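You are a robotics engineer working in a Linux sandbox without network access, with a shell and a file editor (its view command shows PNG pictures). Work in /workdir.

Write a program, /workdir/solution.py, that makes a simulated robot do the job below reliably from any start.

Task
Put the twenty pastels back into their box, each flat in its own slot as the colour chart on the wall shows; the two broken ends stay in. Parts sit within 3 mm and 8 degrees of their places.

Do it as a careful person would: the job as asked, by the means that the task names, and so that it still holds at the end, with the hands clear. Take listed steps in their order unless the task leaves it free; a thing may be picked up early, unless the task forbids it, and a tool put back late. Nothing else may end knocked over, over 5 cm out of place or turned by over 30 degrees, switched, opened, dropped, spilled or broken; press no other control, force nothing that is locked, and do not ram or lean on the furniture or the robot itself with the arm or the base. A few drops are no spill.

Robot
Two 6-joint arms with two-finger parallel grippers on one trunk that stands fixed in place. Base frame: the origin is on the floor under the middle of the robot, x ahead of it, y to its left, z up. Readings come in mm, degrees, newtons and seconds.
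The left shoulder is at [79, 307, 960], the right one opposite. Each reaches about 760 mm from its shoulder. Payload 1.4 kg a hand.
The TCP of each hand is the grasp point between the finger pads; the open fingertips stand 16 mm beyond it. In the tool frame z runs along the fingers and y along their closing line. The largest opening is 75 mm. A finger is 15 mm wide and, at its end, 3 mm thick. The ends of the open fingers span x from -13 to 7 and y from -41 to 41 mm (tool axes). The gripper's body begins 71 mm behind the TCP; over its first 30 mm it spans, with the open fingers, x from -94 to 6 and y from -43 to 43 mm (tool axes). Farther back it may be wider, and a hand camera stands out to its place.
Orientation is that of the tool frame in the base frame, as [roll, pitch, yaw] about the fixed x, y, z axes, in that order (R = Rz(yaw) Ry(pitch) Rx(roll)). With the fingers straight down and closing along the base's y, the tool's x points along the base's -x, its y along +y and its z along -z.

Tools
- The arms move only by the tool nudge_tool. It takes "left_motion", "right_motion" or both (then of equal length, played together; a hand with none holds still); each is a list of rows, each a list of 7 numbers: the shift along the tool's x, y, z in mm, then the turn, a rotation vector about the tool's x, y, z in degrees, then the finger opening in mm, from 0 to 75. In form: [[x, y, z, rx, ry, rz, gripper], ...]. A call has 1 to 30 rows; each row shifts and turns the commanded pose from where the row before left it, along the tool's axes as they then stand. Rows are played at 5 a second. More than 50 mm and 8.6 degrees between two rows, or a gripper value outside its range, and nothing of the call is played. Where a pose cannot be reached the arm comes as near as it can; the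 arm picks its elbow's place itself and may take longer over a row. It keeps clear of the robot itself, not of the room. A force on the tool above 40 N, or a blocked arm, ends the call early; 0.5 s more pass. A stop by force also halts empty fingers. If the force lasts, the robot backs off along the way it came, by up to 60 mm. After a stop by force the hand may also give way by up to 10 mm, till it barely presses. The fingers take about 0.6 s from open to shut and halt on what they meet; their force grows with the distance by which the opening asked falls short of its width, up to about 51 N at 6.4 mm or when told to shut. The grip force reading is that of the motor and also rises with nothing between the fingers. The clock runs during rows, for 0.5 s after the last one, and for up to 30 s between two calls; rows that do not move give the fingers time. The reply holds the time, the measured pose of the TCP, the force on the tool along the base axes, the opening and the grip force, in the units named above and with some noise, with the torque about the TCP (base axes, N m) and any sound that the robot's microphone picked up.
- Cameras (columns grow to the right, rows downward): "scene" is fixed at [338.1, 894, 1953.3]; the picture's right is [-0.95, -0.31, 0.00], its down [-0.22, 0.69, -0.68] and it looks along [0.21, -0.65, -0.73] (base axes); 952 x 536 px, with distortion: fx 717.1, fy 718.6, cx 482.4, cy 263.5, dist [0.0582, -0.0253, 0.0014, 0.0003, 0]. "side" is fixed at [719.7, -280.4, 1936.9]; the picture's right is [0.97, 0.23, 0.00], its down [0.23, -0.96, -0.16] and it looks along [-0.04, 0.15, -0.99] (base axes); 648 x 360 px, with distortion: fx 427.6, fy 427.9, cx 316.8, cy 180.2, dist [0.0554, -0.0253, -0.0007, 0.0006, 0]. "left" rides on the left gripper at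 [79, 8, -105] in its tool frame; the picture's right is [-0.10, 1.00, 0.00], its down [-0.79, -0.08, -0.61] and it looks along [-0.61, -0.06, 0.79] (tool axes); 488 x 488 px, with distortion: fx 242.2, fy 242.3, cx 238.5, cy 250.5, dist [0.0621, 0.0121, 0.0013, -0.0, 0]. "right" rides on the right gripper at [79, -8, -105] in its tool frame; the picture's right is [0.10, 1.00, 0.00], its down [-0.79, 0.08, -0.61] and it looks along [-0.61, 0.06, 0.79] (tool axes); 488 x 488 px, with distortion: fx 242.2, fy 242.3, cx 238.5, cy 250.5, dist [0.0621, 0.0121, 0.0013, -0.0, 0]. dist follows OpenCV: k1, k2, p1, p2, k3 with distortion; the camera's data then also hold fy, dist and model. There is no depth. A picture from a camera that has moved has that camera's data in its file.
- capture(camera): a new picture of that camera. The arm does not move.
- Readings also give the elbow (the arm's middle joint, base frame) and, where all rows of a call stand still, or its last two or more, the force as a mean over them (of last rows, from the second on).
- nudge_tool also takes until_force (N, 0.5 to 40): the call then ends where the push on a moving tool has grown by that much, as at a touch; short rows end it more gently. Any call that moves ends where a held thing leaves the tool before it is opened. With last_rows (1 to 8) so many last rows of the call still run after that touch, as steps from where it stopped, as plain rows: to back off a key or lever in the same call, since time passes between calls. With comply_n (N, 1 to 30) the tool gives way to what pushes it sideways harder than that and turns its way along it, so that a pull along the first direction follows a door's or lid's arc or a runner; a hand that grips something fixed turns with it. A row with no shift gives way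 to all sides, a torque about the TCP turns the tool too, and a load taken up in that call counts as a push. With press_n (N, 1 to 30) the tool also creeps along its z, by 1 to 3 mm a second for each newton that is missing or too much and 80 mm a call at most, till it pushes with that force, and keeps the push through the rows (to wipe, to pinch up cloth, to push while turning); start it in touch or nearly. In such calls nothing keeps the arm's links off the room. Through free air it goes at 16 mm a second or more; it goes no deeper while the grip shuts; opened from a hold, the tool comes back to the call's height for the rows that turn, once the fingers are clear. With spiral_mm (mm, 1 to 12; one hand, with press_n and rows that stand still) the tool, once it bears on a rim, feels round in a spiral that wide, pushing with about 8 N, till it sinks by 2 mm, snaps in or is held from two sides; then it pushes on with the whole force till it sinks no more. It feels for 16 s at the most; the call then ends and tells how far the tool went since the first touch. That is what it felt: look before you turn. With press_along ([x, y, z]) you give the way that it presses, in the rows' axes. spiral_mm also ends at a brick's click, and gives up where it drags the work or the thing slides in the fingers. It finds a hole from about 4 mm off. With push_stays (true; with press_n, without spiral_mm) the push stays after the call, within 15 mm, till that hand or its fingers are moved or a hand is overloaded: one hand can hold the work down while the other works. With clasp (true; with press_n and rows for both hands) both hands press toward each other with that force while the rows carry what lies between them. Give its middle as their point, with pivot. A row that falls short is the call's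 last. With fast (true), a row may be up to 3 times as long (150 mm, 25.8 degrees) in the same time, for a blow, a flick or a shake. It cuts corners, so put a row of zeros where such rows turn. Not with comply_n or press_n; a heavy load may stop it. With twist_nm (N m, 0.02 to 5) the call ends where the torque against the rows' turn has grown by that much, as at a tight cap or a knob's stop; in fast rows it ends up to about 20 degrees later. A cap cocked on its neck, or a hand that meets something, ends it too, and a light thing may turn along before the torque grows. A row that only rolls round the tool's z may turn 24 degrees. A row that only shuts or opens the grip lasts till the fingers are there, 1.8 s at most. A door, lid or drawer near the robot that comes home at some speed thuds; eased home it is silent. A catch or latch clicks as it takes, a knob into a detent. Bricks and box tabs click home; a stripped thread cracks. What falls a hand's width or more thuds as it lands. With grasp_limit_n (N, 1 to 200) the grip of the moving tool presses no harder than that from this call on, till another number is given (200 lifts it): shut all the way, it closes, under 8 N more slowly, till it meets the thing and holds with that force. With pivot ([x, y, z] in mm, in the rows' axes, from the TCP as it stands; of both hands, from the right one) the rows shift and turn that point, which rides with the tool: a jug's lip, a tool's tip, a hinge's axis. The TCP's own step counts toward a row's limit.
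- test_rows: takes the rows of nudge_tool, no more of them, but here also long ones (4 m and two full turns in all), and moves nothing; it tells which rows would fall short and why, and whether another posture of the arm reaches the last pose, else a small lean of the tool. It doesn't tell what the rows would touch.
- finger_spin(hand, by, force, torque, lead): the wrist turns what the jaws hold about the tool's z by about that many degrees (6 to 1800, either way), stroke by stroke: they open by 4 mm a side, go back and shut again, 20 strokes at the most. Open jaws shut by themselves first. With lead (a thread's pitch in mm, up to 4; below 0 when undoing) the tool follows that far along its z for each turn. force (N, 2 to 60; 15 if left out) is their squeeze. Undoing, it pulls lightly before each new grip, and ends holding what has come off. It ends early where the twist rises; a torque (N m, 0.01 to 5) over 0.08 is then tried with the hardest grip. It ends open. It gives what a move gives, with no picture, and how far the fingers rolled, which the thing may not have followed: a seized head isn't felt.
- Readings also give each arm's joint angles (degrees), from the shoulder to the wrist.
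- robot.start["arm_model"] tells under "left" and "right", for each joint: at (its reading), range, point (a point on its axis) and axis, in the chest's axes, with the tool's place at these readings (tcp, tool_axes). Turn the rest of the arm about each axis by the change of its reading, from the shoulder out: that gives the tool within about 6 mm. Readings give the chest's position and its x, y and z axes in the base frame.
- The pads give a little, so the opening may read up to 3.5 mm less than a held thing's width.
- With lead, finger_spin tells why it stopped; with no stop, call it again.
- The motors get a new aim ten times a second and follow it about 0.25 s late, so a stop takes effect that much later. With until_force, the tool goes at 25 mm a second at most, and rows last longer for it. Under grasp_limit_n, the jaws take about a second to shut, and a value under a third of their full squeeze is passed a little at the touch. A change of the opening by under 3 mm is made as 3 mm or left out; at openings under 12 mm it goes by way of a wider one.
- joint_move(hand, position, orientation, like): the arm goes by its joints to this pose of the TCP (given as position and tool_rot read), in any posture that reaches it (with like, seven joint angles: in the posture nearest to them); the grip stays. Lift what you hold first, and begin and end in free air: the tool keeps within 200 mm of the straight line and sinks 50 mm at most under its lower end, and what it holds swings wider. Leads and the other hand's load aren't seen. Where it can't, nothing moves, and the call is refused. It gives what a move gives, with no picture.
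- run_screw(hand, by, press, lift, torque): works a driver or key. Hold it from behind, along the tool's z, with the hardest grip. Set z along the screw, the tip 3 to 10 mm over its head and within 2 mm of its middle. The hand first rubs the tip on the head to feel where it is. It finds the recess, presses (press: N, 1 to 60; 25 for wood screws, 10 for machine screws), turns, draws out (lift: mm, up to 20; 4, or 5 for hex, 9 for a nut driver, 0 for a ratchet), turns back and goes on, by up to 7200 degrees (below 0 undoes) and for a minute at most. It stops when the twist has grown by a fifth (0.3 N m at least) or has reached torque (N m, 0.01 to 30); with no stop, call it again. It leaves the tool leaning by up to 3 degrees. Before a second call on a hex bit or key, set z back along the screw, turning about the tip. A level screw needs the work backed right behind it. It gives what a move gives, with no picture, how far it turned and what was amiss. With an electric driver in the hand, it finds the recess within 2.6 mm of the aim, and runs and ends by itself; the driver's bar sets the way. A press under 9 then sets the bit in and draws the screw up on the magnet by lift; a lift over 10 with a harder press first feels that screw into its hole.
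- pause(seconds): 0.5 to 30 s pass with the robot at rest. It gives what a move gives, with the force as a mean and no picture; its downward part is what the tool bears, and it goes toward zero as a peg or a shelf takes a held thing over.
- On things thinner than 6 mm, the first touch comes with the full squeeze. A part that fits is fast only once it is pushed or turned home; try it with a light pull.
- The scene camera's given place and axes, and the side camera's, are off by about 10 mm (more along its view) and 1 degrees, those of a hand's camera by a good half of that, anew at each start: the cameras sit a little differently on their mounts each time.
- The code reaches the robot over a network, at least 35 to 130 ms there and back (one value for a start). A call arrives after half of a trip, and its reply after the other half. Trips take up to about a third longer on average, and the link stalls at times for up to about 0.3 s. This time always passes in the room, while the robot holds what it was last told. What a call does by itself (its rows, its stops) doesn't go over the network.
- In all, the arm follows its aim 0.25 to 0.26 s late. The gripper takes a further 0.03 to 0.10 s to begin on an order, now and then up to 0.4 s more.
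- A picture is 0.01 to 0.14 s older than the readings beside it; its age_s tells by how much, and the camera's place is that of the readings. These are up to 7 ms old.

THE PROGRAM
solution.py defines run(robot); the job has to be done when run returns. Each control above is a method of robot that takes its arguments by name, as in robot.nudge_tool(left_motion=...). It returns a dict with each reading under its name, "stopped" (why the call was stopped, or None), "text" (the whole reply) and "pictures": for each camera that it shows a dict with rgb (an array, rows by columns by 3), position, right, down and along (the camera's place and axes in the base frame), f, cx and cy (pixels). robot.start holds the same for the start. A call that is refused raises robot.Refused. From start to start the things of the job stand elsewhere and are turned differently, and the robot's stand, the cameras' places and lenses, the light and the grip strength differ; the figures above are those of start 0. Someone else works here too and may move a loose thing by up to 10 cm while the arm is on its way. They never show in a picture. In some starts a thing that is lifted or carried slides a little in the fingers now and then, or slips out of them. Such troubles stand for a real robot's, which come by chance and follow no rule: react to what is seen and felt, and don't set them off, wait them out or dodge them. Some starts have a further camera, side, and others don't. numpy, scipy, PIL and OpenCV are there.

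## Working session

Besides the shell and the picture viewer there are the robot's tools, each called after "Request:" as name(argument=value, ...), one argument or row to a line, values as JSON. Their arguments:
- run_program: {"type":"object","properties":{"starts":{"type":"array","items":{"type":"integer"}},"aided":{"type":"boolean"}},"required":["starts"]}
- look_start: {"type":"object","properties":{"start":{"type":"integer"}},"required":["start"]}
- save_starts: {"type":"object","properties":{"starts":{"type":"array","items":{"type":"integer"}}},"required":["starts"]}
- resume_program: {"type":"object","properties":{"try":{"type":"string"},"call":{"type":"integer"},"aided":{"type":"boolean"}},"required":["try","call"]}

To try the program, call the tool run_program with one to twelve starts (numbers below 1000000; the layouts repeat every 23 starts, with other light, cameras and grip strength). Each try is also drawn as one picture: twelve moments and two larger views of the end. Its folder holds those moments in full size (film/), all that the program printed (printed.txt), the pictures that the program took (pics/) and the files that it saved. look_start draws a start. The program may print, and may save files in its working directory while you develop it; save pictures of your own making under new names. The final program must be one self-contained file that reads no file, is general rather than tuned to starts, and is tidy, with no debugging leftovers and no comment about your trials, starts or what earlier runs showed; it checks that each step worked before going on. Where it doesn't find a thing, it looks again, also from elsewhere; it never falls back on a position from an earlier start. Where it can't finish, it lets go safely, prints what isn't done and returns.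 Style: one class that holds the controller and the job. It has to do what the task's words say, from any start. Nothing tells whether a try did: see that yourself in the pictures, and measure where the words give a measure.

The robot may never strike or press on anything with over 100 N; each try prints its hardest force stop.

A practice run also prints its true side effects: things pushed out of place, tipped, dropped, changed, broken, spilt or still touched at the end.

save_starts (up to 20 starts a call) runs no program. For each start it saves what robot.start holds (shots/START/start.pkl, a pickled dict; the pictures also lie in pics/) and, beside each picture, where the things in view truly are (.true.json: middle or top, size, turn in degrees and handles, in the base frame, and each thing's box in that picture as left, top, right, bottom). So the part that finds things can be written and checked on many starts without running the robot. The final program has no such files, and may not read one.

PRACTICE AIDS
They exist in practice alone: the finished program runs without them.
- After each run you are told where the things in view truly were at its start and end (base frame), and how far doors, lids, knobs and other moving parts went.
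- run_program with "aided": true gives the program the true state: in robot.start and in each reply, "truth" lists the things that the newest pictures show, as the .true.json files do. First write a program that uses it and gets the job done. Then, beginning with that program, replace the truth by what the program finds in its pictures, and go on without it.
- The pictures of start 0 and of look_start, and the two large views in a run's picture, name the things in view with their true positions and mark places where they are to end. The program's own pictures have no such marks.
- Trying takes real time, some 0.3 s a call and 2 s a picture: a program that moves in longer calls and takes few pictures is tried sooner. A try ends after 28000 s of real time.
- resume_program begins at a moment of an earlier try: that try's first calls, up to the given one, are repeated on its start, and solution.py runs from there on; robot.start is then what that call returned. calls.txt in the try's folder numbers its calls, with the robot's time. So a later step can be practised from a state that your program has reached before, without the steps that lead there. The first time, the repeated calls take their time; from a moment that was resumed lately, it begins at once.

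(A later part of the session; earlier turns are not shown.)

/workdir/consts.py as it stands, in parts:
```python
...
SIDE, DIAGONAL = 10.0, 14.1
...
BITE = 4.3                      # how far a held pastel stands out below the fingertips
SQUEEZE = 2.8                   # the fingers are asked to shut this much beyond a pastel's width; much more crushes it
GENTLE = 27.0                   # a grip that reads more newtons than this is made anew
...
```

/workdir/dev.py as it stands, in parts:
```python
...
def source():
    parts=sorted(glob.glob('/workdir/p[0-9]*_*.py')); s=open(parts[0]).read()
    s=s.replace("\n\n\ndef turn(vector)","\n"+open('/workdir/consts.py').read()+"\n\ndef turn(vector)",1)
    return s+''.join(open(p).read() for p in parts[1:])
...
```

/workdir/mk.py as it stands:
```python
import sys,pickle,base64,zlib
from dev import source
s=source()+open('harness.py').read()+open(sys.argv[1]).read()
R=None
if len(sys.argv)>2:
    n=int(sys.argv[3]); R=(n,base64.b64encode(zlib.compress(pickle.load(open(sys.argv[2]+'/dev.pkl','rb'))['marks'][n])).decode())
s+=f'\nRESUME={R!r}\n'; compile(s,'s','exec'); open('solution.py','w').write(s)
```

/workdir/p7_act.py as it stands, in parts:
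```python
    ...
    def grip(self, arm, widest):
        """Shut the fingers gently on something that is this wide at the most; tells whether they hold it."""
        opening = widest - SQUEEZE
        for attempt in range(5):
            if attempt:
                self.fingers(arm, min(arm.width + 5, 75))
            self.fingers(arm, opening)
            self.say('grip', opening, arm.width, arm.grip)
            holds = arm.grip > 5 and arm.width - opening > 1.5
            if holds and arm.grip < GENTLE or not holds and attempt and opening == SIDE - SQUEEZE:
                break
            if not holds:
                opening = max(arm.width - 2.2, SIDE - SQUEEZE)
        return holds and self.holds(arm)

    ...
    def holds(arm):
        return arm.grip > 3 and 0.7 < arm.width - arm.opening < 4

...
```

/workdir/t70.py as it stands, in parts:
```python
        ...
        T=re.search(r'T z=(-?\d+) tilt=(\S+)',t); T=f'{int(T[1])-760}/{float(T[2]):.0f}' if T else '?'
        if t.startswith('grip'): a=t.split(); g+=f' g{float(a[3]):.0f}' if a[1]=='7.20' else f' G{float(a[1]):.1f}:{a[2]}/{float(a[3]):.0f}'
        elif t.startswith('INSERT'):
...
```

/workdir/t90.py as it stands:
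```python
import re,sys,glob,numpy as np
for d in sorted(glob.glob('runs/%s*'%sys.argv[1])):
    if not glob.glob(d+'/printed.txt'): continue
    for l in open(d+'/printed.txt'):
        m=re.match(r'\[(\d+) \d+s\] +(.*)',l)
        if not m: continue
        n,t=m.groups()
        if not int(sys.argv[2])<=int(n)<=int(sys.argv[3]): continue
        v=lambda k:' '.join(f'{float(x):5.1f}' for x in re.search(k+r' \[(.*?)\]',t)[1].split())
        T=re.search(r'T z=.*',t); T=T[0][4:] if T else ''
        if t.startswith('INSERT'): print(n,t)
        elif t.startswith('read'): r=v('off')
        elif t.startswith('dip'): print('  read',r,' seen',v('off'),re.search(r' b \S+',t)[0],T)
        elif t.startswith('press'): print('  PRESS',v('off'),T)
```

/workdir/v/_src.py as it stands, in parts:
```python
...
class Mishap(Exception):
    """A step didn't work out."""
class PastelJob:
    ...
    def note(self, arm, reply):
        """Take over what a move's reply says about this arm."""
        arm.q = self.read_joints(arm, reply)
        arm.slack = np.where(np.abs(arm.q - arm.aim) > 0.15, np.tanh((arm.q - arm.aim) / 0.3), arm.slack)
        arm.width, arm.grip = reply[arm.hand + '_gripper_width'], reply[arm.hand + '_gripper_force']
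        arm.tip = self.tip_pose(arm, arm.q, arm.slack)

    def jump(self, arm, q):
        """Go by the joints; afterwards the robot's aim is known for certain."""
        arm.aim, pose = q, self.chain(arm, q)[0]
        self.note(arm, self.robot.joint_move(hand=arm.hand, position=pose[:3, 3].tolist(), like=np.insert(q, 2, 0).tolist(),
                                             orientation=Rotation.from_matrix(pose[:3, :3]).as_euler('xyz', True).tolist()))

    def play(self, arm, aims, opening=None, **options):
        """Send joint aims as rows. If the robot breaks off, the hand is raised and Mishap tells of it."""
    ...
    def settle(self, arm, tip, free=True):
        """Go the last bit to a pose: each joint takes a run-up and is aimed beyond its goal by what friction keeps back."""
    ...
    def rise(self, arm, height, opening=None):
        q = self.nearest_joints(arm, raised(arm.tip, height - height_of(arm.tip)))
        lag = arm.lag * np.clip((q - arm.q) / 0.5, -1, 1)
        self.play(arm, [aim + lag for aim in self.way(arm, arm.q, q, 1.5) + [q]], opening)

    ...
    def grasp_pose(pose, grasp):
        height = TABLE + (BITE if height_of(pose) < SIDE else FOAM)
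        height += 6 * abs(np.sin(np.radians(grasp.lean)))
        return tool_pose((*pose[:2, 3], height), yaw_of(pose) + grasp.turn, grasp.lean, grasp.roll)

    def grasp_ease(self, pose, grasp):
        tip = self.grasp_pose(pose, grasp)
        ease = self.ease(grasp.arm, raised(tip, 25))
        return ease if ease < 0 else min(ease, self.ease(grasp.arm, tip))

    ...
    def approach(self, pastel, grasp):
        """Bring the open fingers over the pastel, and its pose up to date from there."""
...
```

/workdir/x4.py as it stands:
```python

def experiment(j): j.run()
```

```bash
cd /workdir; grep -v "^\.\.\." runs/025_start122/printed.txt | cut -c1-150
```

```text
new sienna
26 7.2 {} 9.1/32(1.2) 9.1/31(1.2) 9.1/31(1.2) 9.1/32(1.2) 9.1/31(1.2) 9.1/32(1.2) 9.1/32(1.2)
26 7.2 {'grasp_limit_n': 200} 9.1/31(1.2) 9.1/31(1.2) 9.1/31(1.3) 9.1/31(1.2) 9.1/31(1.2) 9.1/32(1.3) 9.1/32(1.2)
26 7.2 {} 9.1/32(1.2) 9.1/32(1.2) 9.1/31(1.3) 9.1/32(1.2) 9.1/31(1.2)
26 7.2 {} 8.2/0(1.0) 6.4/0(1.1) 6.7/0(1.0) 7.5/0(1.2) 7.0/0(1.0) 7.8/0(1.0)
new red
26 7.2 {} 9.1/33(0.8) 9.1/32(1.2) 9.1/31(1.3) 9.1/32(1.2) 9.1/31(1.3) 9.1/31(1.2) 9.1/32(1.2)
26 0 {} 0.0/40(1.1) 0.0/41(1.0)
new dark brown
26 7.2 {} 9.1/32(1.6) 9.1/31(1.2) 9.4/17(1.0) 9.1/33(1.0) 9.1/31(1.3) 9.1/32(1.2) 9.1/31(1.2)
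26 4 {} 4.2/0(1.0) 4.5/0(1.0) 4.8/0(1.2)
new teal
26 7.2 {} 9.1/31(1.2) 9.1/31(1.2) 9.1/32(1.2) 9.1/31(1.2) 9.1/32(1.2) 9.1/31(1.2) 9.1/32(1.2)
26 7.6 {} 9.1/31(1.2) 9.1/32(1.2) 9.1/31(1.2) 9.1/31(1.2) 9.1/31(1.3) 9.1/31(1.2) 9.1/31(1.2)
26 6.8 {} 9.1/33(1.0) 9.1/34(1.0) 9.3/20(1.6) 9.3/21(1.5) 9.3/20(1.5) 9.3/21(1.5) 9.3/20(1.5)
26 6.4 {} 9.1/33(1.0) 9.1/26(1.5) 9.1/25(1.5) 9.1/26(1.5) 9.1/25(1.5) 9.1/25(1.5) 9.1/26(1.6)
```

```bash
cd /workdir; python3 - <<'E'
def sub(f,a,b,n=1):
    s=open(f).read(); assert s.count(a)>=1,(f,a); open(f,'w').write(s.replace(a,b,n))
sub('consts.py',"SQUEEZE = 2.8 ","SQUEEZE = 3.3 ")
sub('p7_act.py',"opening = max(arm.width - 2.2, SIDE - SQUEEZE)","opening = max(arm.width - 2.6, SIDE - SQUEEZE)")
sub('p7_act.py',"arm.width - opening > 1.5","arm.width - opening > 1.8")
sub('p7_act.py',"if holds and arm.grip < GENTLE or not holds","if holds and (arm.grip < GENTLE or attempt > 1) or not holds")
sub('p7_act.py',"0.7 < arm.width - arm.opening < 4","0.7 < arm.width - arm.opening < 4.5")
sub('t70.py',"a[1]=='7.20'","a[1]=='6.70'")
E
python3 mk.py x4.py
```

```text
(no output)
```

Request:
run_program(
  starts=[124,125,126,127,128],
  aided=true,
)

```text
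start 124: the program ran to its end; ended at 2310 s after 1500 calls; force stops 0; side effects: pastel orange broken; pastel box was pushed out of place; picture: runs/026_start124/film.png
truly, at the start (base frame, mm): black pastel middle [467.0, 229.0, 765.0], turned -158.0 degrees; dark grey pastel middle [453.0, -170.0, 765.0], turned -102.0 degrees; umber pastel middle [552.0, 43.0, 765.0], turned -4.0 degrees; navy blue pastel middle [467.0, 39.0, 765.0], turned -18.0 degrees; royal blue pastel middle [458.0, -84.0, 765.0], turned 135.0 degrees; sky blue pastel middle [400.0, -21.0, 765.0], turned -162.0 degrees; dark green pastel middle [533.0, 180.0, 765.0], turned 15.0 degrees; teal pastel middle [527.0, -343.0, 765.0], turned 160.0 degrees; light green pastel middle [525.0, -92.0, 765.0], turned -16.0 degrees; yellow pastel middle [604.0, 196.0, 765.0], turned 44.0 degrees; dark brown pastel middle [604.0, -388.0, 765.0], turned 25.0 degrees; sienna pastel middle [520.0, -200.0, 765.0], turned -126.0 degrees; violet pastel middle [511.0, 96.0, 765.0], turned -178.0 degrees; magenta pastel middle [398.0, 91.0, 765.0], turned 90.0 degrees; red pastel middle [560.0, -255.0, 765.0], turned -164.0 degrees; dark orange pastel middle [547.0, 237.0, 765.0], turned 118.0 degrees
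truly, at the end (base frame, mm): black pastel middle [364.0, -85.0, 771.0], turned 94.0 degrees; dark grey pastel middle [383.0, -86.0, 771.0], turned -86.0 degrees; umber pastel middle [402.0, -83.0, 771.0], turned -86.0 degrees; navy blue pastel middle [451.0, -226.0, 765.0], turned -179.0 degrees; royal blue pastel middle [442.0, -81.0, 771.0], turned 94.0 degrees; sky blue pastel middle [461.0, -79.0, 771.0], turned -86.0 degrees; dark green pastel middle [469.0, -274.0, 765.0], turned -179.0 degrees; teal pastel middle [500.0, -75.0, 771.0], turned 94.0 degrees; light green pastel middle [519.0, -74.0, 771.0], turned -86.0 degrees; yellow pastel middle [604.0, 196.0, 765.0], turned 44.0 degrees; dark brown pastel middle [367.0, -149.0, 771.0], turned 94.0 degrees; sienna pastel middle [386.0, -148.0, 771.0], turned -86.0 degrees; violet pastel middle [396.0, 46.0, 765.0], turned 91.0 degrees; magenta pastel middle [425.0, -145.0, 771.0], turned 94.0 degrees; red pastel middle [445.0, -142.0, 771.0], turned -86.0 degrees; dark orange pastel middle [463.0, -2.0, 765.0], turned 151.0 degrees
oes not lie flat in its slot
[1454 2235s] FERRY dark green right 0 0 0 [480.13 -79.41 779.98] [464.00 -276.00]
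[1457 2240s] box [0.58 0.29] -0.42 -0.04 0.97 drift [-7.82 7.51] 0.87
[1458 2243s] settle [0.44 2.14 -1.77] [0.43 1.18 1.09 1.06 0.85 0.49]
[1460 2245s] grip 10.80 11.00 0.10
[1463 2248s] grip 8.40 9.50 8.30
[1465 2250s] grip 6.90 8.80 33.00
[1469 2260s] lay 7.34
call limit
......................................................................................................................................................
......................................................................................................................................................
......................................................................................................................................................
......................................................................................................................................................
......................................................................................................................................................
......................................................................................................................................................
......................................................................................................................................................
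......................................................................................................................................................
......................................................................................................................................................
......................................................................................................................................................
......................................................................................................................................................
......................................................................................................................................................
......................................................................................................................................................
......................................................................................................................................................

start 125: the program ran to its end; ended at 2272 s after 1500 calls; force stops 0; side effects: pastel box was pushed out of place; pastel yellow is still touched; picture: runs/026_start125/film.png
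truly, at the start (base frame, mm): black pastel middle [487.0, 240.0, 765.0], turned -3.0 degrees; dark grey pastel middle [415.0, -290.0, 765.0], turned -38.0 degrees; umber pastel middle [474.0, 314.0, 765.0], turned -112.0 degrees; navy blue pastel middle [409.0, -31.0, 765.0], turned 123.0 degrees; royal blue pastel middle [432.0, -100.0, 765.0], turned -90.0 degrees; sky blue pastel middle [503.0, 192.0, 765.0], turned -162.0 degrees; dark green pastel middle [353.0, 308.0, 765.0], turned 16.0 degrees; teal pastel middle [439.0, -200.0, 765.0], turned -122.0 degrees; light green pastel middle [476.0, 15.0, 765.0], turned 33.0 degrees; yellow pastel middle [306.0, 218.0, 765.0], turned -40.0 degrees; dark brown pastel middle [347.0, -26.0, 765.0], turned -153.0 degrees; sienna pastel middle [343.0, -274.0, 765.0], turned -140.0 degrees; violet pastel middle [490.0, -266.0, 765.0], turned -176.0 degrees; magenta pastel middle [475.0, 133.0, 765.0], turned -43.0 degrees; red pastel middle [365.0, -128.0, 765.0], turned -151.0 degrees; dark orange pastel middle [372.0, 218.0, 765.0], turned -88.0 degrees
truly, at the end (base frame, mm): black pastel middle [353.0, 39.0, 771.0], turned -86.0 degrees; dark grey pastel middle [372.0, 38.0, 771.0], turned 94.0 degrees; umber pastel middle [391.0, 40.0, 771.0], turned 94.0 degrees; navy blue pastel middle [411.0, 41.0, 771.0], turned -86.0 degrees; royal blue pastel middle [431.0, 42.0, 771.0], turned -86.0 degrees; sky blue pastel middle [450.0, 44.0, 771.0], turned 94.0 degrees; dark green pastel middle [470.0, 44.0, 771.0], turned -86.0 degrees; teal pastel middle [489.0, 47.0, 771.0], turned -86.0 degrees; light green pastel middle [508.0, 48.0, 771.0], turned 94.0 degrees; yellow pastel middle [527.0, 49.0, 778.0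], turned -86.0 degrees; dark brown pastel middle [431.0, 150.0, 765.0], turned -180.0 degrees; sienna pastel middle [375.0, -25.0, 771.0], turned -86.0 degrees; violet pastel middle [395.0, -23.0, 771.0], turned -86.0 degrees; magenta pastel middle [414.0, -22.0, 771.0], turned -86.0 degrees; red pastel middle [433.0, -19.0, 771.0], turned -86.0 degrees; dark orange pastel middle [453.0, -19.0, 771.0], turned -86.0 degrees
50 rot [0.30 0.34 0.09] w 9.20 14.90 b -0.50 T z=779 tilt=4 foot=12
[1498 2269s] box [0.64 0.32] 1.40 0.05 0.96 drift [0.63 -27.23] 0.13
[1498 2269s]    dip off [-0.36 0.56 -8.69] mid 16.27 rot [0.33 0.35 0.02] w 9.20 14.90 b -0.50 T z=779 tilt=4 foot=12
[1499 2271s]    press off [-1.03 1.77 -9.20] mid 15.76 rot [0.32 0.44 0.10] w 9.20 15.10 b -0.50 T z=778 tilt=4 foot=11
call limit
......................................................................................................................................................
......................................................................................................................................................
......................................................................................................................................................
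......................................................................................................................................................
......................................................................................................................................................
......................................................................................................................................................
......................................................................................................................................................
......................................................................................................................................................
......................................................................................................................................................
......................................................................................................................................................
......................................................................................................................................................
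......................................................................................................................................................
......................................................................................................................................................
......................................................................................................................................................

start 126: the program ran to its end; ended at 2315 s after 1500 calls; force stops 0; side effects: pastel ochre broken; pastel teal broken; pastel box was pushed out of place; picture: runs/026_start126/film.png
truly, at the start (base frame, mm): black pastel middle [383.0, 156.0, 765.0], turned 90.0 degrees; dark grey pastel middle [511.0, -253.0, 765.0], turned -27.0 degrees; umber pastel middle [492.0, -110.0, 765.0], turned 131.0 degrees; navy blue pastel middle [344.0, -70.0, 765.0], turned -129.0 degrees; royal blue pastel middle [519.0, -205.0, 765.0], turned 13.0 degrees; sky blue pastel middle [373.0, -273.0, 765.0], turned -69.0 degrees; dark green pastel middle [393.0, 286.0, 765.0], turned 109.0 degrees; teal pastel middle [436.0, 28.0, 765.0], turned 80.0 degrees; light green pastel middle [502.0, -33.0, 765.0], turned -54.0 degrees; yellow pastel middle [420.0, 188.0, 765.0], turned 101.0 degrees; dark brown pastel middle [426.0, -136.0, 765.0], turned 170.0 degrees; sienna pastel middle [348.0, -160.0, 765.0], turned -167.0 degrees; violet pastel middle [544.0, -377.0, 765.0], turned 106.0 degrees; magenta pastel middle [554.0, 149.0, 765.0], turned 58.0 degrees; red pastel middle [495.0, -322.0, 765.0], turned 80.0 degrees; dark orange pastel middle [437.0, 110.0, 765.0], turned 171.0 degrees
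truly, at the end (base frame, mm): black pastel middle [324.0, -49.0, 771.0], turned -83.0 degrees; dark grey pastel middle [344.0, -49.0, 771.0], turned 97.0 degrees; umber pastel middle [442.0, -230.0, 765.0], turned 59.0 degrees; navy blue pastel middle [364.0, 41.0, 765.0], turned -150.0 degrees; royal blue pastel middle [402.0, -41.0, 771.0], turned 97.0 degrees; sky blue pastel middle [421.0, -39.0, 771.0], turned -83.0 degrees; dark green pastel middle [452.0, -233.0, 765.0], turned -121.0 degrees; teal pastel middle [8096.0, -18852.0, -59995.0], turned 80.0 degrees; light green pastel middle [478.0, -31.0, 771.0], turned 97.0 degrees; yellow pastel middle [498.0, -28.0, 771.0], turned 97.0 degrees; dark brown pastel middle [330.0, -113.0, 771.0], turned -83.0 degrees; sienna pastel middle [348.0, -160.0, 765.0], turned -167.0 degrees; violet pastel middle [369.0, -108.0, 771.0], turned 97.0 degrees; magenta pastel middle [388.0, -106.0, 771.0], turned -83.0 degrees; red pastel middle [408.0, -103.0, 771.0], turned 97.0 degrees; dark orange pastel middle [427.0, -101.0, 771.0], turned 97.0 degrees
[1478 2292s] box [-0.14 -0.65] 0.60 -0.01 0.96 drift [-3.21 -3.97] 3.74
[1481 2294s] box [-0.29 0.46] 0.59 0.02 0.97 drift [-3.53 -3.53] 3.76
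[1482 2297s] settle [-1.52 1.49 -0.29] [0.31 1.18 0.82 0.86 0.71 0.49]
[1484 2299s] grip 10.80 10.60 0.10
[1487 2301s] grip 8.00 7.00 0.00
[1489 2303s] grip 6.70 6.20 0.00
[1491 2306s] MISHAP the fingers have missed the white pastel
call limit
......................................................................................................................................................
......................................................................................................................................................
......................................................................................................................................................
......................................................................................................................................................
......................................................................................................................................................
......................................................................................................................................................
......................................................................................................................................................
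......................................................................................................................................................
......................................................................................................................................................
......................................................................................................................................................
......................................................................................................................................................
......................................................................................................................................................
......................................................................................................................................................
......................................................................................................................................................

start 127: the program ran to its end; ended at 2283 s after 1500 calls; force stops 0; side effects: pastel dark brown broken; pastel box was pushed out of place; picture: runs/026_start127/film.png
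truly, at the start (base frame, mm): black pastel middle [550.0, 159.0, 765.0], turned -91.0 degrees; dark grey pastel middle [477.0, 69.0, 765.0], turned 71.0 degrees; umber pastel middle [560.0, 28.0, 765.0], turned -1.0 degrees; navy blue pastel middle [554.0, -298.0, 765.0], turned -147.0 degrees; royal blue pastel middle [492.0, -322.0, 765.0], turned 122.0 degrees; sky blue pastel middle [568.0, -24.0, 765.0], turned -66.0 degrees; dark green pastel middle [393.0, 126.0, 765.0], turned 131.0 degrees; teal pastel middle [424.0, -368.0, 765.0], turned 65.0 degrees; light green pastel middle [458.0, -485.0, 765.0], turned 110.0 degrees; yellow pastel middle [499.0, -145.0, 765.0], turned -20.0 degrees; dark brown pastel middle [573.0, -393.0, 765.0], turned -53.0 degrees; sienna pastel middle [596.0, -476.0, 765.0], turned -69.0 degrees; violet pastel middle [508.0, -20.0, 765.0], turned 80.0 degrees; magenta pastel middle [535.0, 81.0, 765.0], turned 97.0 degrees; red pastel middle [538.0, -462.0, 765.0], turned 116.0 degrees; dark orange pastel middle [453.0, -77.0, 765.0], turned 119.0 degrees
truly, at the end (base frame, mm): black pastel middle [368.0, -143.0, 771.0], turned 96.0 degrees; dark grey pastel middle [387.0, -140.0, 771.0], turned -84.0 degrees; umber pastel middle [406.0, -137.0, 771.0], turned -84.0 degrees; navy blue pastel middle [425.0, -136.0, 771.0], turned -84.0 degrees; royal blue pastel middle [445.0, -134.0, 771.0], turned -84.0 degrees; sky blue pastel middle [464.0, -132.0, 771.0], turned 95.0 degrees; dark green pastel middle [484.0, -129.0, 771.0], turned 96.0 degrees; teal pastel middle [503.0, -127.0, 771.0], turned 96.0 degrees; light green pastel middle [522.0, -125.0, 771.0], turned 96.0 degrees; yellow pastel middle [542.0, -122.0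, 771.0], turned 96.0 degrees; dark brown pastel middle [8150.0, -952.0, -59995.0], turned -52.0 degrees; sienna pastel middle [392.0, -202.0, 771.0], turned 96.0 degrees; violet pastel middle [412.0, -200.0, 771.0], turned 96.0 degrees; magenta pastel middle [431.0, -198.0, 771.0], turned 96.0 degrees; red pastel middle [450.0, -195.0, 771.0], turned -84.0 degrees; dark orange pastel middle [470.0, -194.0, 771.0], turned 96.0 degrees
] mid 16.51 rot [0.41 -0.42 -0.31] w 9.00 36.00 b 0.45 T z=778 tilt=9 foot=9
[1492 2269s] box [0.06 0.60] -0.37 0.10 0.94 drift [-1.58 4.54] 2.54
[1492 2269s] STATE dark green askew 13.00 13.00 [-1.68 -0.61 -0.79] 1.04 T z=777 tilt=11 foot=6
[1493 2272s]    shove from 2.65 16.52 5.52 right 15 T z=777 tilt=11 foot=6
[1497 2278s] PAT dark green 14.90 0 T z=771 tilt=0 foot=6
call limit
......................................................................................................................................................
......................................................................................................................................................
......................................................................................................................................................
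......................................................................................................................................................
......................................................................................................................................................
......................................................................................................................................................
......................................................................................................................................................
......................................................................................................................................................
......................................................................................................................................................
......................................................................................................................................................
......................................................................................................................................................
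......................................................................................................................................................
......................................................................................................................................................
......................................................................................................................................................

start 128: the program ran to its end; ended at 2370 s after 1500 calls; force stops 0; side effects: pastel red broken; pastel box was pushed out of place; picture: runs/026_start128/film.png
truly, at the start (base frame, mm): black pastel middle [386.0, 81.0, 765.0], turned -45.0 degrees; dark grey pastel middle [540.0, 109.0, 765.0], turned -64.0 degrees; umber pastel middle [503.0, 187.0, 765.0], turned -35.0 degrees; navy blue pastel middle [375.0, -176.0, 765.0], turned -133.0 degrees; royal blue pastel middle [494.0, 1.0, 765.0], turned 83.0 degrees; sky blue pastel middle [466.0, -120.0, 765.0], turned -78.0 degrees; dark green pastel middle [399.0, 255.0, 765.0], turned 46.0 degrees; teal pastel middle [440.0, -312.0, 765.0], turned 150.0 degrees; light green pastel middle [525.0, 38.0, 765.0], turned -88.0 degrees; yellow pastel middle [438.0, 326.0, 765.0], turned 79.0 degrees; dark brown pastel middle [441.0, 144.0, 765.0], turned 178.0 degrees; sienna pastel middle [506.0, -333.0, 765.0], turned -48.0 degrees; violet pastel middle [459.0, -230.0, 765.0], turned -58.0 degrees; magenta pastel middle [490.0, 257.0, 765.0], turned 129.0 degrees; red pastel middle [433.0, -49.0, 765.0], turned -55.0 degrees; dark orange pastel middle [386.0, -86.0, 765.0], turned -92.0 degrees
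truly, at the end (base frame, mm): black pastel middle [330.0, 12.0, 771.0], turned -84.0 degrees; dark grey pastel middle [427.0, 160.0, 765.0], turned 1.0 degrees; umber pastel middle [368.0, 14.0, 771.0], turned -84.0 degrees; navy blue pastel middle [388.0, 15.0, 771.0], turned -84.0 degrees; royal blue pastel middle [407.0, 17.0, 771.0], turned -85.0 degrees; sky blue pastel middle [427.0, 19.0, 771.0], turned -85.0 degrees; dark green pastel middle [447.0, 22.0, 771.0], turned -85.0 degrees; teal pastel middle [465.0, 24.0, 771.0], turned -85.0 degrees; light green pastel middle [484.0, 27.0, 771.0], turned -85.0 degrees; yellow pastel middle [504.0, 28.0, 771.0], turned -85.0 degrees; dark brown pastel middle [334.0, -53.0, 771.0], turned 95.0 degrees; sienna pastel middle [354.0, -51.0, 771.0], turned 95.0 degrees; violet pastel middle [374.0, -49.0, 771.0], turned -85.0 degrees; magenta pastel middle [393.0, -47.0, 771.0], turned 96.0 degrees; red pastel middle [8099.0, -4802.0, -59995.0], turned -55.0 degrees; dark orange pastel middle [432.0, -42.0, 771.0], turned -85.0 degrees
3 rot [0.42 0.35 0.22] w 9.20 19.00 b -0.15 T z=781 tilt=10 foot=12
[1496 2364s] box [-0.15 -0.15] 0.37 -0.09 0.92 drift [3.25 5.02] 2.28
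[1496 2364s]    dip off [0.23 0.07 -4.79] mid 20.15 rot [0.35 0.41 0.27] w 9.20 19.00 b -0.15 T z=781 tilt=10 foot=12
[1497 2366s]    press off [0.92 1.70 -9.67] mid 15.20 rot [0.54 0.35 0.27] w 9.20 17.90 b -0.15 T z=776 tilt=10 foot=8
call limit
......................................................................................................................................................
......................................................................................................................................................
......................................................................................................................................................
......................................................................................................................................................
......................................................................................................................................................
......................................................................................................................................................
......................................................................................................................................................
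......................................................................................................................................................
......................................................................................................................................................
......................................................................................................................................................
......................................................................................................................................................
......................................................................................................................................................
......................................................................................................................................................
......................................................................................................................................................
```

```bash
cd /workdir; for d in runs/026*; do echo $d; grep -B3 -A1 "HEARD" $d/printed.txt | cut -c1-120; done
```

```text
runs/026_start124
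[265 422s] STATE dark brown flat 5.50 5.80 [-0.12 -0.52 -0.39] 1.02 T z=771 tilt=0 foot=6
[269 429s] settle [0.40 -0.06 0.21] [0.33 1.21 0.77 0.72 0.71 0.31]
[271 431s] grip 6.70 8.80 34.10
[272 0s] HEARD crash
[273 433s] grip 6.70 5.80 0.00
runs/026_start125
runs/026_start126
[120 194s] lay -0.70
[123 198s] FERRY teal left 180 0 0 [437.96 29.42 765.00] [464.00 220.00]
[127 206s] settle [-0.29 -0.07 -0.35] [0.34 1.18 0.97 0.97 0.64 0.54]
[129 0s] HEARD crash
[130 209s] MISHAP the left arm was stopped: stopped in row 1 (left hand): the held thing left the tool; the commanded po
--
[458 758s] MISHAP the teal pastel is not where it was
[458 758s] FERRY ochre left 180 0 0 [524.27 207.83 765.00] [352.00 108.00]
[462 767s] settle [0.61 -0.56 0.26] [0.33 1.19 0.94 0.94 0.62 0.51]
[464 0s] HEARD crash
[465 770s] MISHAP the left arm was stopped: stopped in row 1 (left hand): the held thing left the tool; the commanded po
runs/026_start127
[406 625s] settle [4.34 0.70 3.48] [0.31 1.05 0.65 1.08 0.67 0.59]
[408 628s] settle [-7.00 1.57 -2.80] [0.31 1.03 0.55 1.20 0.69 0.53]
[410 632s] settle [2.21 -1.65 0.83] [0.32 1.08 0.49 1.08 0.66 0.53]
[412 0s] HEARD crash
[412 635s] grip 6.70 2.80 0.00
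runs/026_start128
[110 190s] FERRY red right 0 0 0 [433.60 -52.52 765.00] [496.00 -212.00]
[114 200s] settle [1.09 0.80 0.48] [0.36 1.19 0.97 0.86 0.64 0.48]
[116 202s] grip 6.70 8.80 35.20
[118 0s] HEARD crash
[119 204s] grip 6.70 5.90 0.10
```

```bash
cd /workdir; python3 t70.py 026_start124 | cut -c1-200
```

```text
== runs/026_start124
 208  g32 g34 g34 box off [5.03 3.71 0.00] 0.74
 230 dark brow r 22 g34 g36 g36..... d(0.1,-0.7,-5.9) 20/10 P16.5 18/10 |R11.1,7.0 16/11 S pat14.6 |F5.5,5.8 11/0
 272  g34 HEARD crash
 275  g0 MISHAP the fingers have missed the light orange pastel
 370  MISHAP the light orange pastel is nowhere to be seen
 465  MISHAP the light orange pastel is nowhere to be seen
 481 red       r  8 g31 g35 g35....... d(0.4,0.9,-4.4) 21/9 P16.1 17/9 |R10.5,6.3 16/11 S pat14.9 |F5.4,5.7 11/0
 533 white     r  0 g33 g34 g34. d(0.4,0.7,-2.8) ? P16.3 ? |R11.6,6.8 ? S pat20.6 |R12.2,8.0 ? S pat20.4 |R11.9,8.0 ? S pat20.8 |R11.9,7.7 ?
 576  MISHAP the white pastel does not lie flat in its slot
 607 royal blu r  0 G10.8:11.00/0 G8.4:9.40/8 G6.8:9.20/33 g34 g34 g33. d(0.3,0.5,-4.2) 21/9 P15.9 17/10 |R11.1,7.1 16/11 S pat14.6 |F5.2,5.3 11/0
 642 sienna    r  0 g35 g35 g36..... d(0.4,0.1,-5.2) 20/10 P16.1 17/10 |R11.1,6.6 16/11 S pat14.6 |F5.2,5.2 11/0
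 688 light gre r  0 g35 g35 g35........ d(-0.4,-1.2,-8.4) 17/9 P15.8 17/10 |R10.3,6.5 16/11 S pat15.2 |F5.1,5.3 11/0
 743 teal      r  0 g35 g36 g35..... d(0.3,-0.1,-1.6) 24/9 P15.7 17/10 |R11.2,7.2 16/11 S pat15.0 |F5.2,5.3 11/0
 785 dark grey r  0 g26. d(0.4,-0.9,-3.8) 21/9 P15.7 17/10 |R10.6,6.6 16/11 S pat14.6 |F5.4,5.4 11/0
 819 magenta   r 15 g35 g35 g35. d(-0.3,-0.4,-2.6) 23/10 P15.4 16/11 |R10.5,6.5 16/11 S pat14.8 |F5.0,5.3 11/0
 926 black     l  0 g35 g36 g37 g25.... d(0.1,1.1,-3.1) 22/11 P16.4 17/11 |A13.0,13.0 11/0 S pat15.2 |A13.0,13.0 11/0
 958  MISHAP the black pastel does not lie flat in its slot
 974  G10.8:11.00/0 G8.4:9.50/8 G6.9:8.80/33 MISHAP the right arm was stopped: stopped in row 3 (right hand): the held thing left the tool; the commanded pose is now
 |R13.0,5.0 11/0 S pat14.9 |R13.0,4.8 11/0 S pat14.6 |R13.0,5.0 11/0 S pat14.4 |R13.0,4.9 11/0
1007  MISHAP the black pastel does not lie flat in its slot
1020  G10.8:11.00/0 G8.4:7.90/0 g0 MISHAP the fingers have missed the black pastel
 |R13.0,5.2 11/0 S pat14.7 |R13.0,5.3 11/0 S pat14.5 |R13.0,5.1 11/0 S pat14.8 |R13.0,5.3 11/0
1051  MISHAP the black pastel does not lie flat in its slot
1064  G10.8:11.00/0 G8.4:7.90/0 g0 MISHAP the fingers have missed the black pastel
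 |R13.0,5.3 11/0 S pat14.4 |R13.0,5.4 11/0 S pat14.7 |R13.0,5.4 11/0 S pat14.8 |R13.0,5.2 11/0
1095  MISHAP the black pastel does not lie flat in its slot
1108  G10.8:11.00/0 G8.4:7.90/0 g0 MISHAP the fingers have missed the black pastel
 |R13.0,5.1 11/0 S pat14.3 |R13.0,5.2 11/0 S pat14.7 |R13.0,5.4 11/0 S pat14.4 |R13.0,5.3 11/0
1139  MISHAP the black pastel does not lie flat in its slot
1157  G10.8:11.00/0 G8.4:7.90/0 g0 MISHAP the fingers have missed the black pastel
1174 sky blue  r  0 g36 g36 g35. d(0.3,0.2,-2.8) 22/10 P15.4 16/10 |R11.1,7.0 16/10 S pat14.8 |F5.2,5.2 11/0
1211 navy blue l  8 g35 g36 g35.... d(0.1,-0.5,-4.2) 21/10 P15.8 17/10 |A13.0,13.0 16/11 S pat14.5 |A13.0,13.0 11/0
1245  MISHAP the navy blue pastel does not lie flat in its slot
1280 umber     l 22 G10.8:11.20/0 G8.6:9.50/8 G6.9:8.80/32 g35 g33 g36.... d(-0.1,-0.6,-3.8) 22/9 P15.3 17/10 |R10.3,5.9 16/11 S pat14.8 |F5.0,4.8 11/0
1328 dark gree l 22 g32 g35 g31.. d(-0.2,-1.1,-2.1) 23/10 P15.4 17/10 |A10.0,13.0 16/11 S pat14.7 |A5.1,13.0 11/0
1356  MISHAP the dark green pastel does not lie flat in its slot
1368  G10.8:11.00/0 G8.4:9.50/8 MISHAP the right arm was stopped: stopped in row 1 (right hand): the held thing left the tool; the commanded pose is now
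 |A5.1,13.0 11/0 S pat15.3 |A5.2,13.0 11/0
1381  MISHAP the dark green pastel does not lie flat in its slot
1394  G10.8:11.00/0 G8.4:9.50/8 G6.9:8.80/32 MISHAP the right arm was stopped: stopped in row 3 (right hand): the held thing left the tool; the commanded pose is now
 |F5.1,4.9 11/0 pat14.4 |A5.0,13.0 11/0
1406  MISHAP the dark green pastel does not lie flat in its slot
1419  G10.8:11.00/0 G8.4:7.90/0 g0 MISHAP the fingers have missed the dark green pastel
 |F5.5,5.5 11/0 pat14.7 |A5.4,13.0 11/0
1429  MISHAP the dark green pastel does not lie flat in its slot
1442  G10.8:11.00/0 G8.4:9.50/8 G6.9:8.80/32 MISHAP the right arm was stopped: stopped in row 3 (right hand): the held thing left the tool; the commanded pose is now
 |F5.0,4.8 11/0 pat14.7 |A4.8,13.0 11/0
1454  MISHAP the dark green pastel does not lie flat in its slot
call limit
calls 1469 inserts 14
```

```bash
cd /workdir; cat > x9.py <<'E'

LIMIT=620
def experiment(j):
    for p in j.pastels: p.entered=False; p.fumbles=0
    for a in j.arms: a.offsets=[]; j.jump(a,a.q)
    arm=j.arms[1]; rng=np.random.default_rng(1)
    def rows(*o,z=0,**k):
        t=j.robot.last['time_s']; r=j.robot.nudge_tool(right_motion=[[0,0,z*(-1)**i,0,0,0,x] for i,x in enumerate(o)],**k); j.note(arm,r); arm.opening=o[-1]
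        if r['stopped'] or r.get('heard'): raise Mishap('broke')
        return f"{arm.grip:.0f}"
    ps=iter([p for p in j.pastels if p.pose is not None and max(j.grasp_ease(p.pose,Record(arm=arm,turn=t,lean=0,roll=0)) for t in (0,180))>2])
    def new():
        p=next(ps); g=Record(arm=arm,turn=0,lean=0,roll=0)
        if j.grasp_ease(p.pose,g)<2: g.turn=180
        j.approach(p,g); goal=j.grasp_pose(p.pose,g); j.settle(arm,goal); j.play(arm,[arm.q]*2); print('new',p.name)
    def series(pre,seq,N=10,z=0,**k):
        out=[]
        for i in range(N):
            try:
                rows(pre); time.sleep(rng.random()*.1); a=rows(*seq,z=z,**k)
                if i%2: a+='>'+rows(*[seq[-1]]*6,z=.3)
                out.append(a)
            except Mishap:
                out.append('BROKE'); rows(26); j.jump(arm,arm.q); j.rise(arm,60); new()
        print(pre,seq,z,k,*out)
    new()
    for pre in (26,16,12.5):
        for X in (8.0,8.4,8.8): series(pre,[X])
    for X in (7.6,8.4): series(26,[X]*4,z=.3)
    series(26,[20,15,11.6,8.4],z=.3); series(26,[11.6,11.6,11.6,8.2]); series(26,[11.2,7.6])
    series(26,np.linspace(24,7.6,20).round(1).tolist(),z=.3)
    series(26,[7.6],grasp_limit_n=18); series(26,[7.6],grasp_limit_n=12); series(26,[0],grasp_limit_n=18)
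E
python3 mk.py x9.py runs/020_start122 170
```

```text
(no output)
```

Request:
resume_program(
  try="020_start122",
  call=170,
)

```text
start 122: the program ran to its end; ended at 718 s after 313 calls; force stops 0; side effects: pastel dark brown broken; pastel sienna broken; pastel magenta broken; pastel red broken; pastel orange broken; pastel white broken; picture: runs/027_start122/film.png
truly, at the start (base frame, mm): black pastel middle [379.0, 165.0, 765.0], turned 151.0 degrees; dark grey pastel middle [539.0, 118.0, 765.0], turned -72.0 degrees; umber pastel middle [528.0, -158.0, 765.0], turned -142.0 degrees; navy blue pastel middle [359.0, -435.0, 765.0], turned 147.0 degrees; royal blue pastel middle [408.0, -163.0, 765.0], turned -65.0 degrees; sky blue pastel middle [515.0, -101.0, 765.0], turned 170.0 degrees; dark green pastel middle [377.0, 35.0, 765.0], turned 140.0 degrees; teal pastel middle [445.0, -283.0, 765.0], turned 3.0 degrees; light green pastel middle [499.0, -355.0, 765.0], turned -15.0 degrees; yellow pastel middle [495.0, 77.0, 765.0], turned -96.0 degrees; dark brown pastel middle [388.0, -320.0, 765.0], turned -71.0 degrees; sienna pastel middle [518.0, -416.0, 765.0], turned 30.0 degrees; violet pastel middle [545.0, 20.0, 765.0], turned -131.0 degrees; magenta pastel middle [369.0, -79.0, 765.0], turned -15.0 degrees; red pastel middle [431.0, -403.0, 765.0], turned -101.0 degrees; dark orange pastel middle [443.0, 36.0, 765.0], turned 7.0 degrees
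truly, at the end (base frame, mm): black pastel middle [379.0, 165.0, 765.0], turned 151.0 degrees; dark grey pastel middle [539.0, 118.0, 765.0], turned -72.0 degrees; umber pastel middle [518.0, -241.0, 765.0], turned -119.0 degrees; navy blue pastel middle [359.0, -434.0, 765.0], turned 148.0 degrees; royal blue pastel middle [368.0, -21.0, 765.0], turned -177.0 degrees; sky blue pastel middle [376.0, -512.0, 765.0], turned 122.0 degrees; dark green pastel middle [8096.0, -17902.0, -59995.0], turned 140.0 degrees; teal pastel middle [8096.0, -18902.0, -59995.0], turned 3.0 degrees; light green pastel middle [8096.0, -19902.0, -59995.0], turned -15.0 degrees; yellow pastel middle [495.0, 77.0, 765.0], turned -96.0 degrees; dark brown pastel middle [386.0, -321.0, 765.0], turned -72.0 degrees; sienna pastel middle [517.0, -415.0, 765.0], turned 30.0 degrees; violet pastel middle [545.0, 20.0, 765.0], turned -131.0 degrees; magenta pastel middle [425.0, -480.0, 765.0], turned 1.0 degrees; red pastel middle [428.0, -402.0, 765.0], turned -101.0 degrees; dark orange pastel middle [443.0, 36.0, 765.0], turned 7.0 degrees
r X in (8.0,8.4,8.8): series(pre,[X])
                            ~~~~~~^^^^^^^^^
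  File "solution.py", line 1521, in series
    out.append('BROKE'); rows(26); j.jump(arm,arm.q); j.rise(arm,60); new()
                                                                      ~~~^^
  File "solution.py", line 1510, in new
    p=next(ps); g=Record(arm=arm,turn=0,lean=0,roll=0)
StopIteration
......................................................................................................................................................
......................................................................................................................................................
......................................................................................................................................................
......................................................................................................................................................
......................................................................................................................................................
......................................................................................................................................................
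......................................................................................................................................................
......................................................................................................................................................
......................................................................................................................................................
......................................................................................................................................................
......................................................................................................................................................
......................................................................................................................................................
......................................................................................................................................................
......................................................................................................................................................
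```

```bash
cd /workdir; grep -v "^\.\.\." runs/027_start122/printed.txt | cut -c1-170
```

```text
new light green
26 [8.0] 0 {} 10 12>12 13 30>30 31 32>31 32 32>31 32 32>31
26 [8.4] 0 {} 8 29>29 8 29>29 8 29>30 8 30>30 8 30>29
[231 0s] HEARD crash
new teal
[243 0s] HEARD crash
new dark green
[255 0s] HEARD crash
new sky blue
[268 0s] HEARD crash
new royal blue
[280 0s] HEARD crash
new navy blue
26 [8.8] 0 {} 7 BROKE 8 BROKE 9 BROKE 9 BROKE 10 BROKE
16 [8.0] 0 {} 10 12>12 14 30>29 31 32>32 31 32>32 32 31>31
16 [8.4] 0 {} 7 29>29 8 29>29 8 29>28 8 29>29 8 29>30
[343 0s] HEARD crash
new umber
[355 0s] HEARD crash
new white
[365 0s] HEARD crash
new light orange
[378 0s] HEARD crash
new red
[391 0s] HEARD crash
new magenta
16 [8.8] 0 {} 8 BROKE 8 BROKE BROKE 8>8 BROKE 10>10 BROKE 8>8
12.5 [8.0] 0 {} 11 13>13 31 32>32 31 31>31 31 31>31 32 31>31
12.5 [8.4] 0 {} 8 29>29 8 29>30 8 29>29 7 29>30 8 30>30
[456 0s] HEARD crash
new sienna
[468 0s] HEARD crash
new dark brown
[480 0s] HEARD crash
Traceback (most recent call last):
  File "solution.py", line 1517, in series
    rows(pre); time.sleep(rng.random()*.1); a=rows(*seq,z=z,**k)
                                              ~~~~^^^^^^^^^^^^^^
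  File "solution.py", line 1506, in rows
    if r['stopped'] or r.get('heard'): raise Mishap('broke')
                                       ^^^^^^^^^^^^^^^^^^^^^
<run_path>.Mishap: broke

During handling of the above exception, another exception occurred:

Traceback (most recent call last):
  File "solution.py", line 1494, in run
    experiment(j)
    ~~~~~~~~~~^^^
  File "solution.py", line 1525, in experiment
    for X in (8.0,8.4,8.8): series(pre,[X])
                            ~~~~~~^^^^^^^^^
  File "solution.py", line 1521, in series
    out.append('BROKE'); rows(26); j.jump(arm,arm.q); j.rise(arm,60); new()
                                                                      ~~~^^
  File "solution.py", line 1510, in new
    p=next(ps); g=Record(arm=arm,turn=0,lean=0,roll=0)
StopIteration
```

```bash
cd /workdir
python3 - <<'E'
s=open('x9.py').read()
a=s.index("    def series"); 
s=s[:a]+'''    def series(name,recipe,N=8):
        out=[]
        for i in range(N):
            try:
                for step in recipe(i):
                    t=j.robot.last['time_s']
                    a=rows(*step[0],**step[1]) if isinstance(step,tuple) else rows(*step)
                a+=f"({j.robot.last['time_s']-t-.7:.1f})"
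                if i%4==3: a+='>'+rows(*[arm.opening]*6,z=.3)
                out.append(a)
            except Mishap:
                out.append('BROKE'); rows(26); j.jump(arm,arm.q); j.rise(arm,60); new()
        print(name,*out)
    new()
    series('plain 7.2',lambda i:[[26],[7.2]],3)
    for X in (7.2,7.6,8.0): series(f'10.8 first {X}',lambda i:[[26,10.8,16],[X]])
    series('alt',lambda i:[[26],[(7.2,8.0,7.6,6.9)[i%4]]])
    series('75 first',lambda i:[[75,26],[7.4]])
    series('two stage',lambda i:[[26,11.2],[7.4]])
    series('two stage 13',lambda i:[[26,13],[7.4]])
    series('ramp',lambda i:[[26],(np.linspace(24,7.4,20).round(1).tolist(),dict(z=.3))])
    series('8.4 then 7.2',lambda i:[[26],[8.3],[7.2]])
    series('5.5',lambda i:[[26],[6.0]])
    for lim in (12,18,24): series(f'lim {lim} 7.0',lambda i:[[26],([7.0],dict(grasp_limit_n=lim))],12)
    for lim in (12,18): series(f'lim {lim} 5.0',lambda i:[[26],([5.0],dict(grasp_limit_n=lim))],12)
    series('lim 18 0',lambda i:[[26],([0],dict(grasp_limit_n=18))])
'''
open('x9.py','w').write(s)
E
python3 mk.py x9.py runs/020_start122 170
```

```text
(no output)
```

Request:
resume_program(
  try="020_start122",
  call=170,
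)

```text
start 122: the program ran to its end; ended at 835 s after 361 calls; force stops 0; side effects: pastel green broken; pastel box was pushed out of place; pastel teal is still touched; picture: runs/028_start122/film.png
truly, at the start (base frame, mm): black pastel middle [379.0, 165.0, 765.0], turned 151.0 degrees; dark grey pastel middle [539.0, 118.0, 765.0], turned -72.0 degrees; umber pastel middle [528.0, -158.0, 765.0], turned -142.0 degrees; navy blue pastel middle [359.0, -435.0, 765.0], turned 147.0 degrees; royal blue pastel middle [408.0, -163.0, 765.0], turned -65.0 degrees; sky blue pastel middle [515.0, -101.0, 765.0], turned 170.0 degrees; dark green pastel middle [377.0, 35.0, 765.0], turned 140.0 degrees; teal pastel middle [445.0, -283.0, 765.0], turned 3.0 degrees; light green pastel middle [499.0, -355.0, 765.0], turned -15.0 degrees; yellow pastel middle [495.0, 77.0, 765.0], turned -96.0 degrees; dark brown pastel middle [388.0, -320.0, 765.0], turned -71.0 degrees; sienna pastel middle [518.0, -416.0, 765.0], turned 30.0 degrees; violet pastel middle [545.0, 20.0, 765.0], turned -131.0 degrees; magenta pastel middle [369.0, -79.0, 765.0], turned -15.0 degrees; red pastel middle [431.0, -403.0, 765.0], turned -101.0 degrees; dark orange pastel middle [443.0, 36.0, 765.0], turned 7.0 degrees
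truly, at the end (base frame, mm): black pastel middle [379.0, 165.0, 765.0], turned 151.0 degrees; dark grey pastel middle [539.0, 118.0, 765.0], turned -72.0 degrees; umber pastel middle [517.0, -241.0, 765.0], turned -119.0 degrees; navy blue pastel middle [359.0, -435.0, 765.0], turned 147.0 degrees; royal blue pastel middle [368.0, -20.0, 765.0], turned -178.0 degrees; sky blue pastel middle [376.0, -512.0, 765.0], turned 121.0 degrees; dark green pastel middle [377.0, 35.0, 765.0], turned 140.0 degrees; teal pastel middle [445.0, -283.0, 765.0], turned 3.0 degrees; light green pastel middle [8096.0, -19902.0, -59995.0], turned -15.0 degrees; yellow pastel middle [495.0, 77.0, 765.0], turned -96.0 degrees; dark brown pastel middle [388.0, -320.0, 765.0], turned -71.0 degrees; sienna pastel middle [518.0, -416.0, 765.0], turned 30.0 degrees; violet pastel middle [545.0, 20.0, 765.0], turned -131.0 degrees; magenta pastel middle [425.0, -481.0, 765.0], turned 1.0 degrees; red pastel middle [431.0, -403.0, 765.0], turned -101.0 degrees; dark orange pastel middle [443.0, 36.0, 765.0], turned 7.0 degrees
0(1.4)>30 0(0.7) 0(0.7) 34(1.3) 0(0.7)>32 29(1.0) 0(0.7) 0(0.7) 29(1.1)>29
lim 12 5.0 12(1.8) 22(1.1) 16(1.3) 14(1.3)>14 14(1.1) 13(1.3) 13(1.3) 13(1.1)>13 13(1.3) 14(1.3) 14(1.3) 13(1.6)>13
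lim 18 5.0 32(1.1) 17(1.3) 32(1.3) 17(1.2)>16 32(1.1) 32(1.1) 17(1.1) 14(1.3)>15 32(1.3) 17(1.4) 14(1.3) 33(1.1)>32
lim 18 0 16(1.3) 32(1.3) 18(1.1) 14(1.5)>14 33(1.1) 16(1.3) 33(1.9) 17(1.3)>17
......................................................................................................................................................
......................................................................................................................................................
......................................................................................................................................................
......................................................................................................................................................
......................................................................................................................................................
......................................................................................................................................................
......................................................................................................................................................
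......................................................................................................................................................
......................................................................................................................................................
......................................................................................................................................................
......................................................................................................................................................
......................................................................................................................................................
......................................................................................................................................................
......................................................................................................................................................
```

```bash
cd /workdir; grep -v "^\.\.\.\|HEARD" runs/028_start122/printed.txt | cut -c1-170 | head -30
```

```text
new light green
plain 7.2 32(0.6) 17(0.3) 21(1.2)
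10.8 first 7.2 16(0.3) 32(0.3) 31(0.1) 31(0.5)>31 31(0.1) 32(0.3) 31(0.5) 32(0.5)>32
10.8 first 7.6 32(0.1) 32(0.7) 32(0.5) 31(0.6)>31 32(0.1) 32(0.1) 31(0.5) 32(0.3)>32
10.8 first 8.0 32(0.3) 32(0.3) 31(0.4) 31(0.4)>31 32(0.4) 32(0.1) 32(0.5) 31(0.3)>31
alt 32(0.6) 32(0.3) 32(0.5) 17(0.3)>17 33(0.4) 31(0.3) 31(0.5) 17(0.3)>17
75 first 16(0.9) 14(0.3) 31(0.5) 15(0.3)>15 15(0.3) 15(0.9) 32(0.5) 31(0.5)>31
two stage 32(0.7) 32(0.6) 31(0.3) 31(0.7)>32 32(0.7) 31(0.7) 31(0.3) 32(0.6)>31
two stage 13 32(0.3) 32(0.7) 31(0.5) 32(0.3)>32 32(0.5) 32(0.1) 31(0.5) 31(0.5)>32
ramp 15(4.6) 31(4.5) 31(4.1) 32(3.9)>31 31(4.1) 14(4.7) 32(3.9) 15(4.6)>15
8.4 then 7.2 30(0.1) 19(0.3) 31(0.1) 19(0.3)>19 30(0.1) 19(0.6) 31(0.2) 19(0.8)>19
5.5 33(0.5) 34(0.3) 25(0.9) 33(0.3)>33 26(0.8) 34(0.3) 26(0.8) 34(0.3)>33
new teal
lim 12 7.0 44(1.1) BROKE 28(1.1) 44(1.0)>11 22(0.9) 12(1.1) 10(1.1) 21(0.9)>21 15(1.1) 14(1.1) 13(1.1) 13(1.3)>14
lim 18 7.0 32(1.1) 17(1.0) 14(1.1) 32(1.1)>31 17(1.1) 33(1.2) 17(1.3) 14(1.1)>33 33(1.1) 17(1.1) 34(1.1) 17(1.1)>17
lim 24 7.0 0(0.7) 30(1.4) 31(1.7) 30(1.4)>30 0(0.7) 0(0.7) 34(1.3) 0(0.7)>32 29(1.0) 0(0.7) 0(0.7) 29(1.1)>29
lim 12 5.0 12(1.8) 22(1.1) 16(1.3) 14(1.3)>14 14(1.1) 13(1.3) 13(1.3) 13(1.1)>13 13(1.3) 14(1.3) 14(1.3) 13(1.6)>13
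lim 18 5.0 32(1.1) 17(1.3) 32(1.3) 17(1.2)>16 32(1.1) 32(1.1) 17(1.1) 14(1.3)>15 32(1.3) 17(1.4) 14(1.3) 33(1.1)>32
lim 18 0 16(1.3) 32(1.3) 18(1.1) 14(1.5)>14 33(1.1) 16(1.3) 33(1.9) 17(1.3)>17
```

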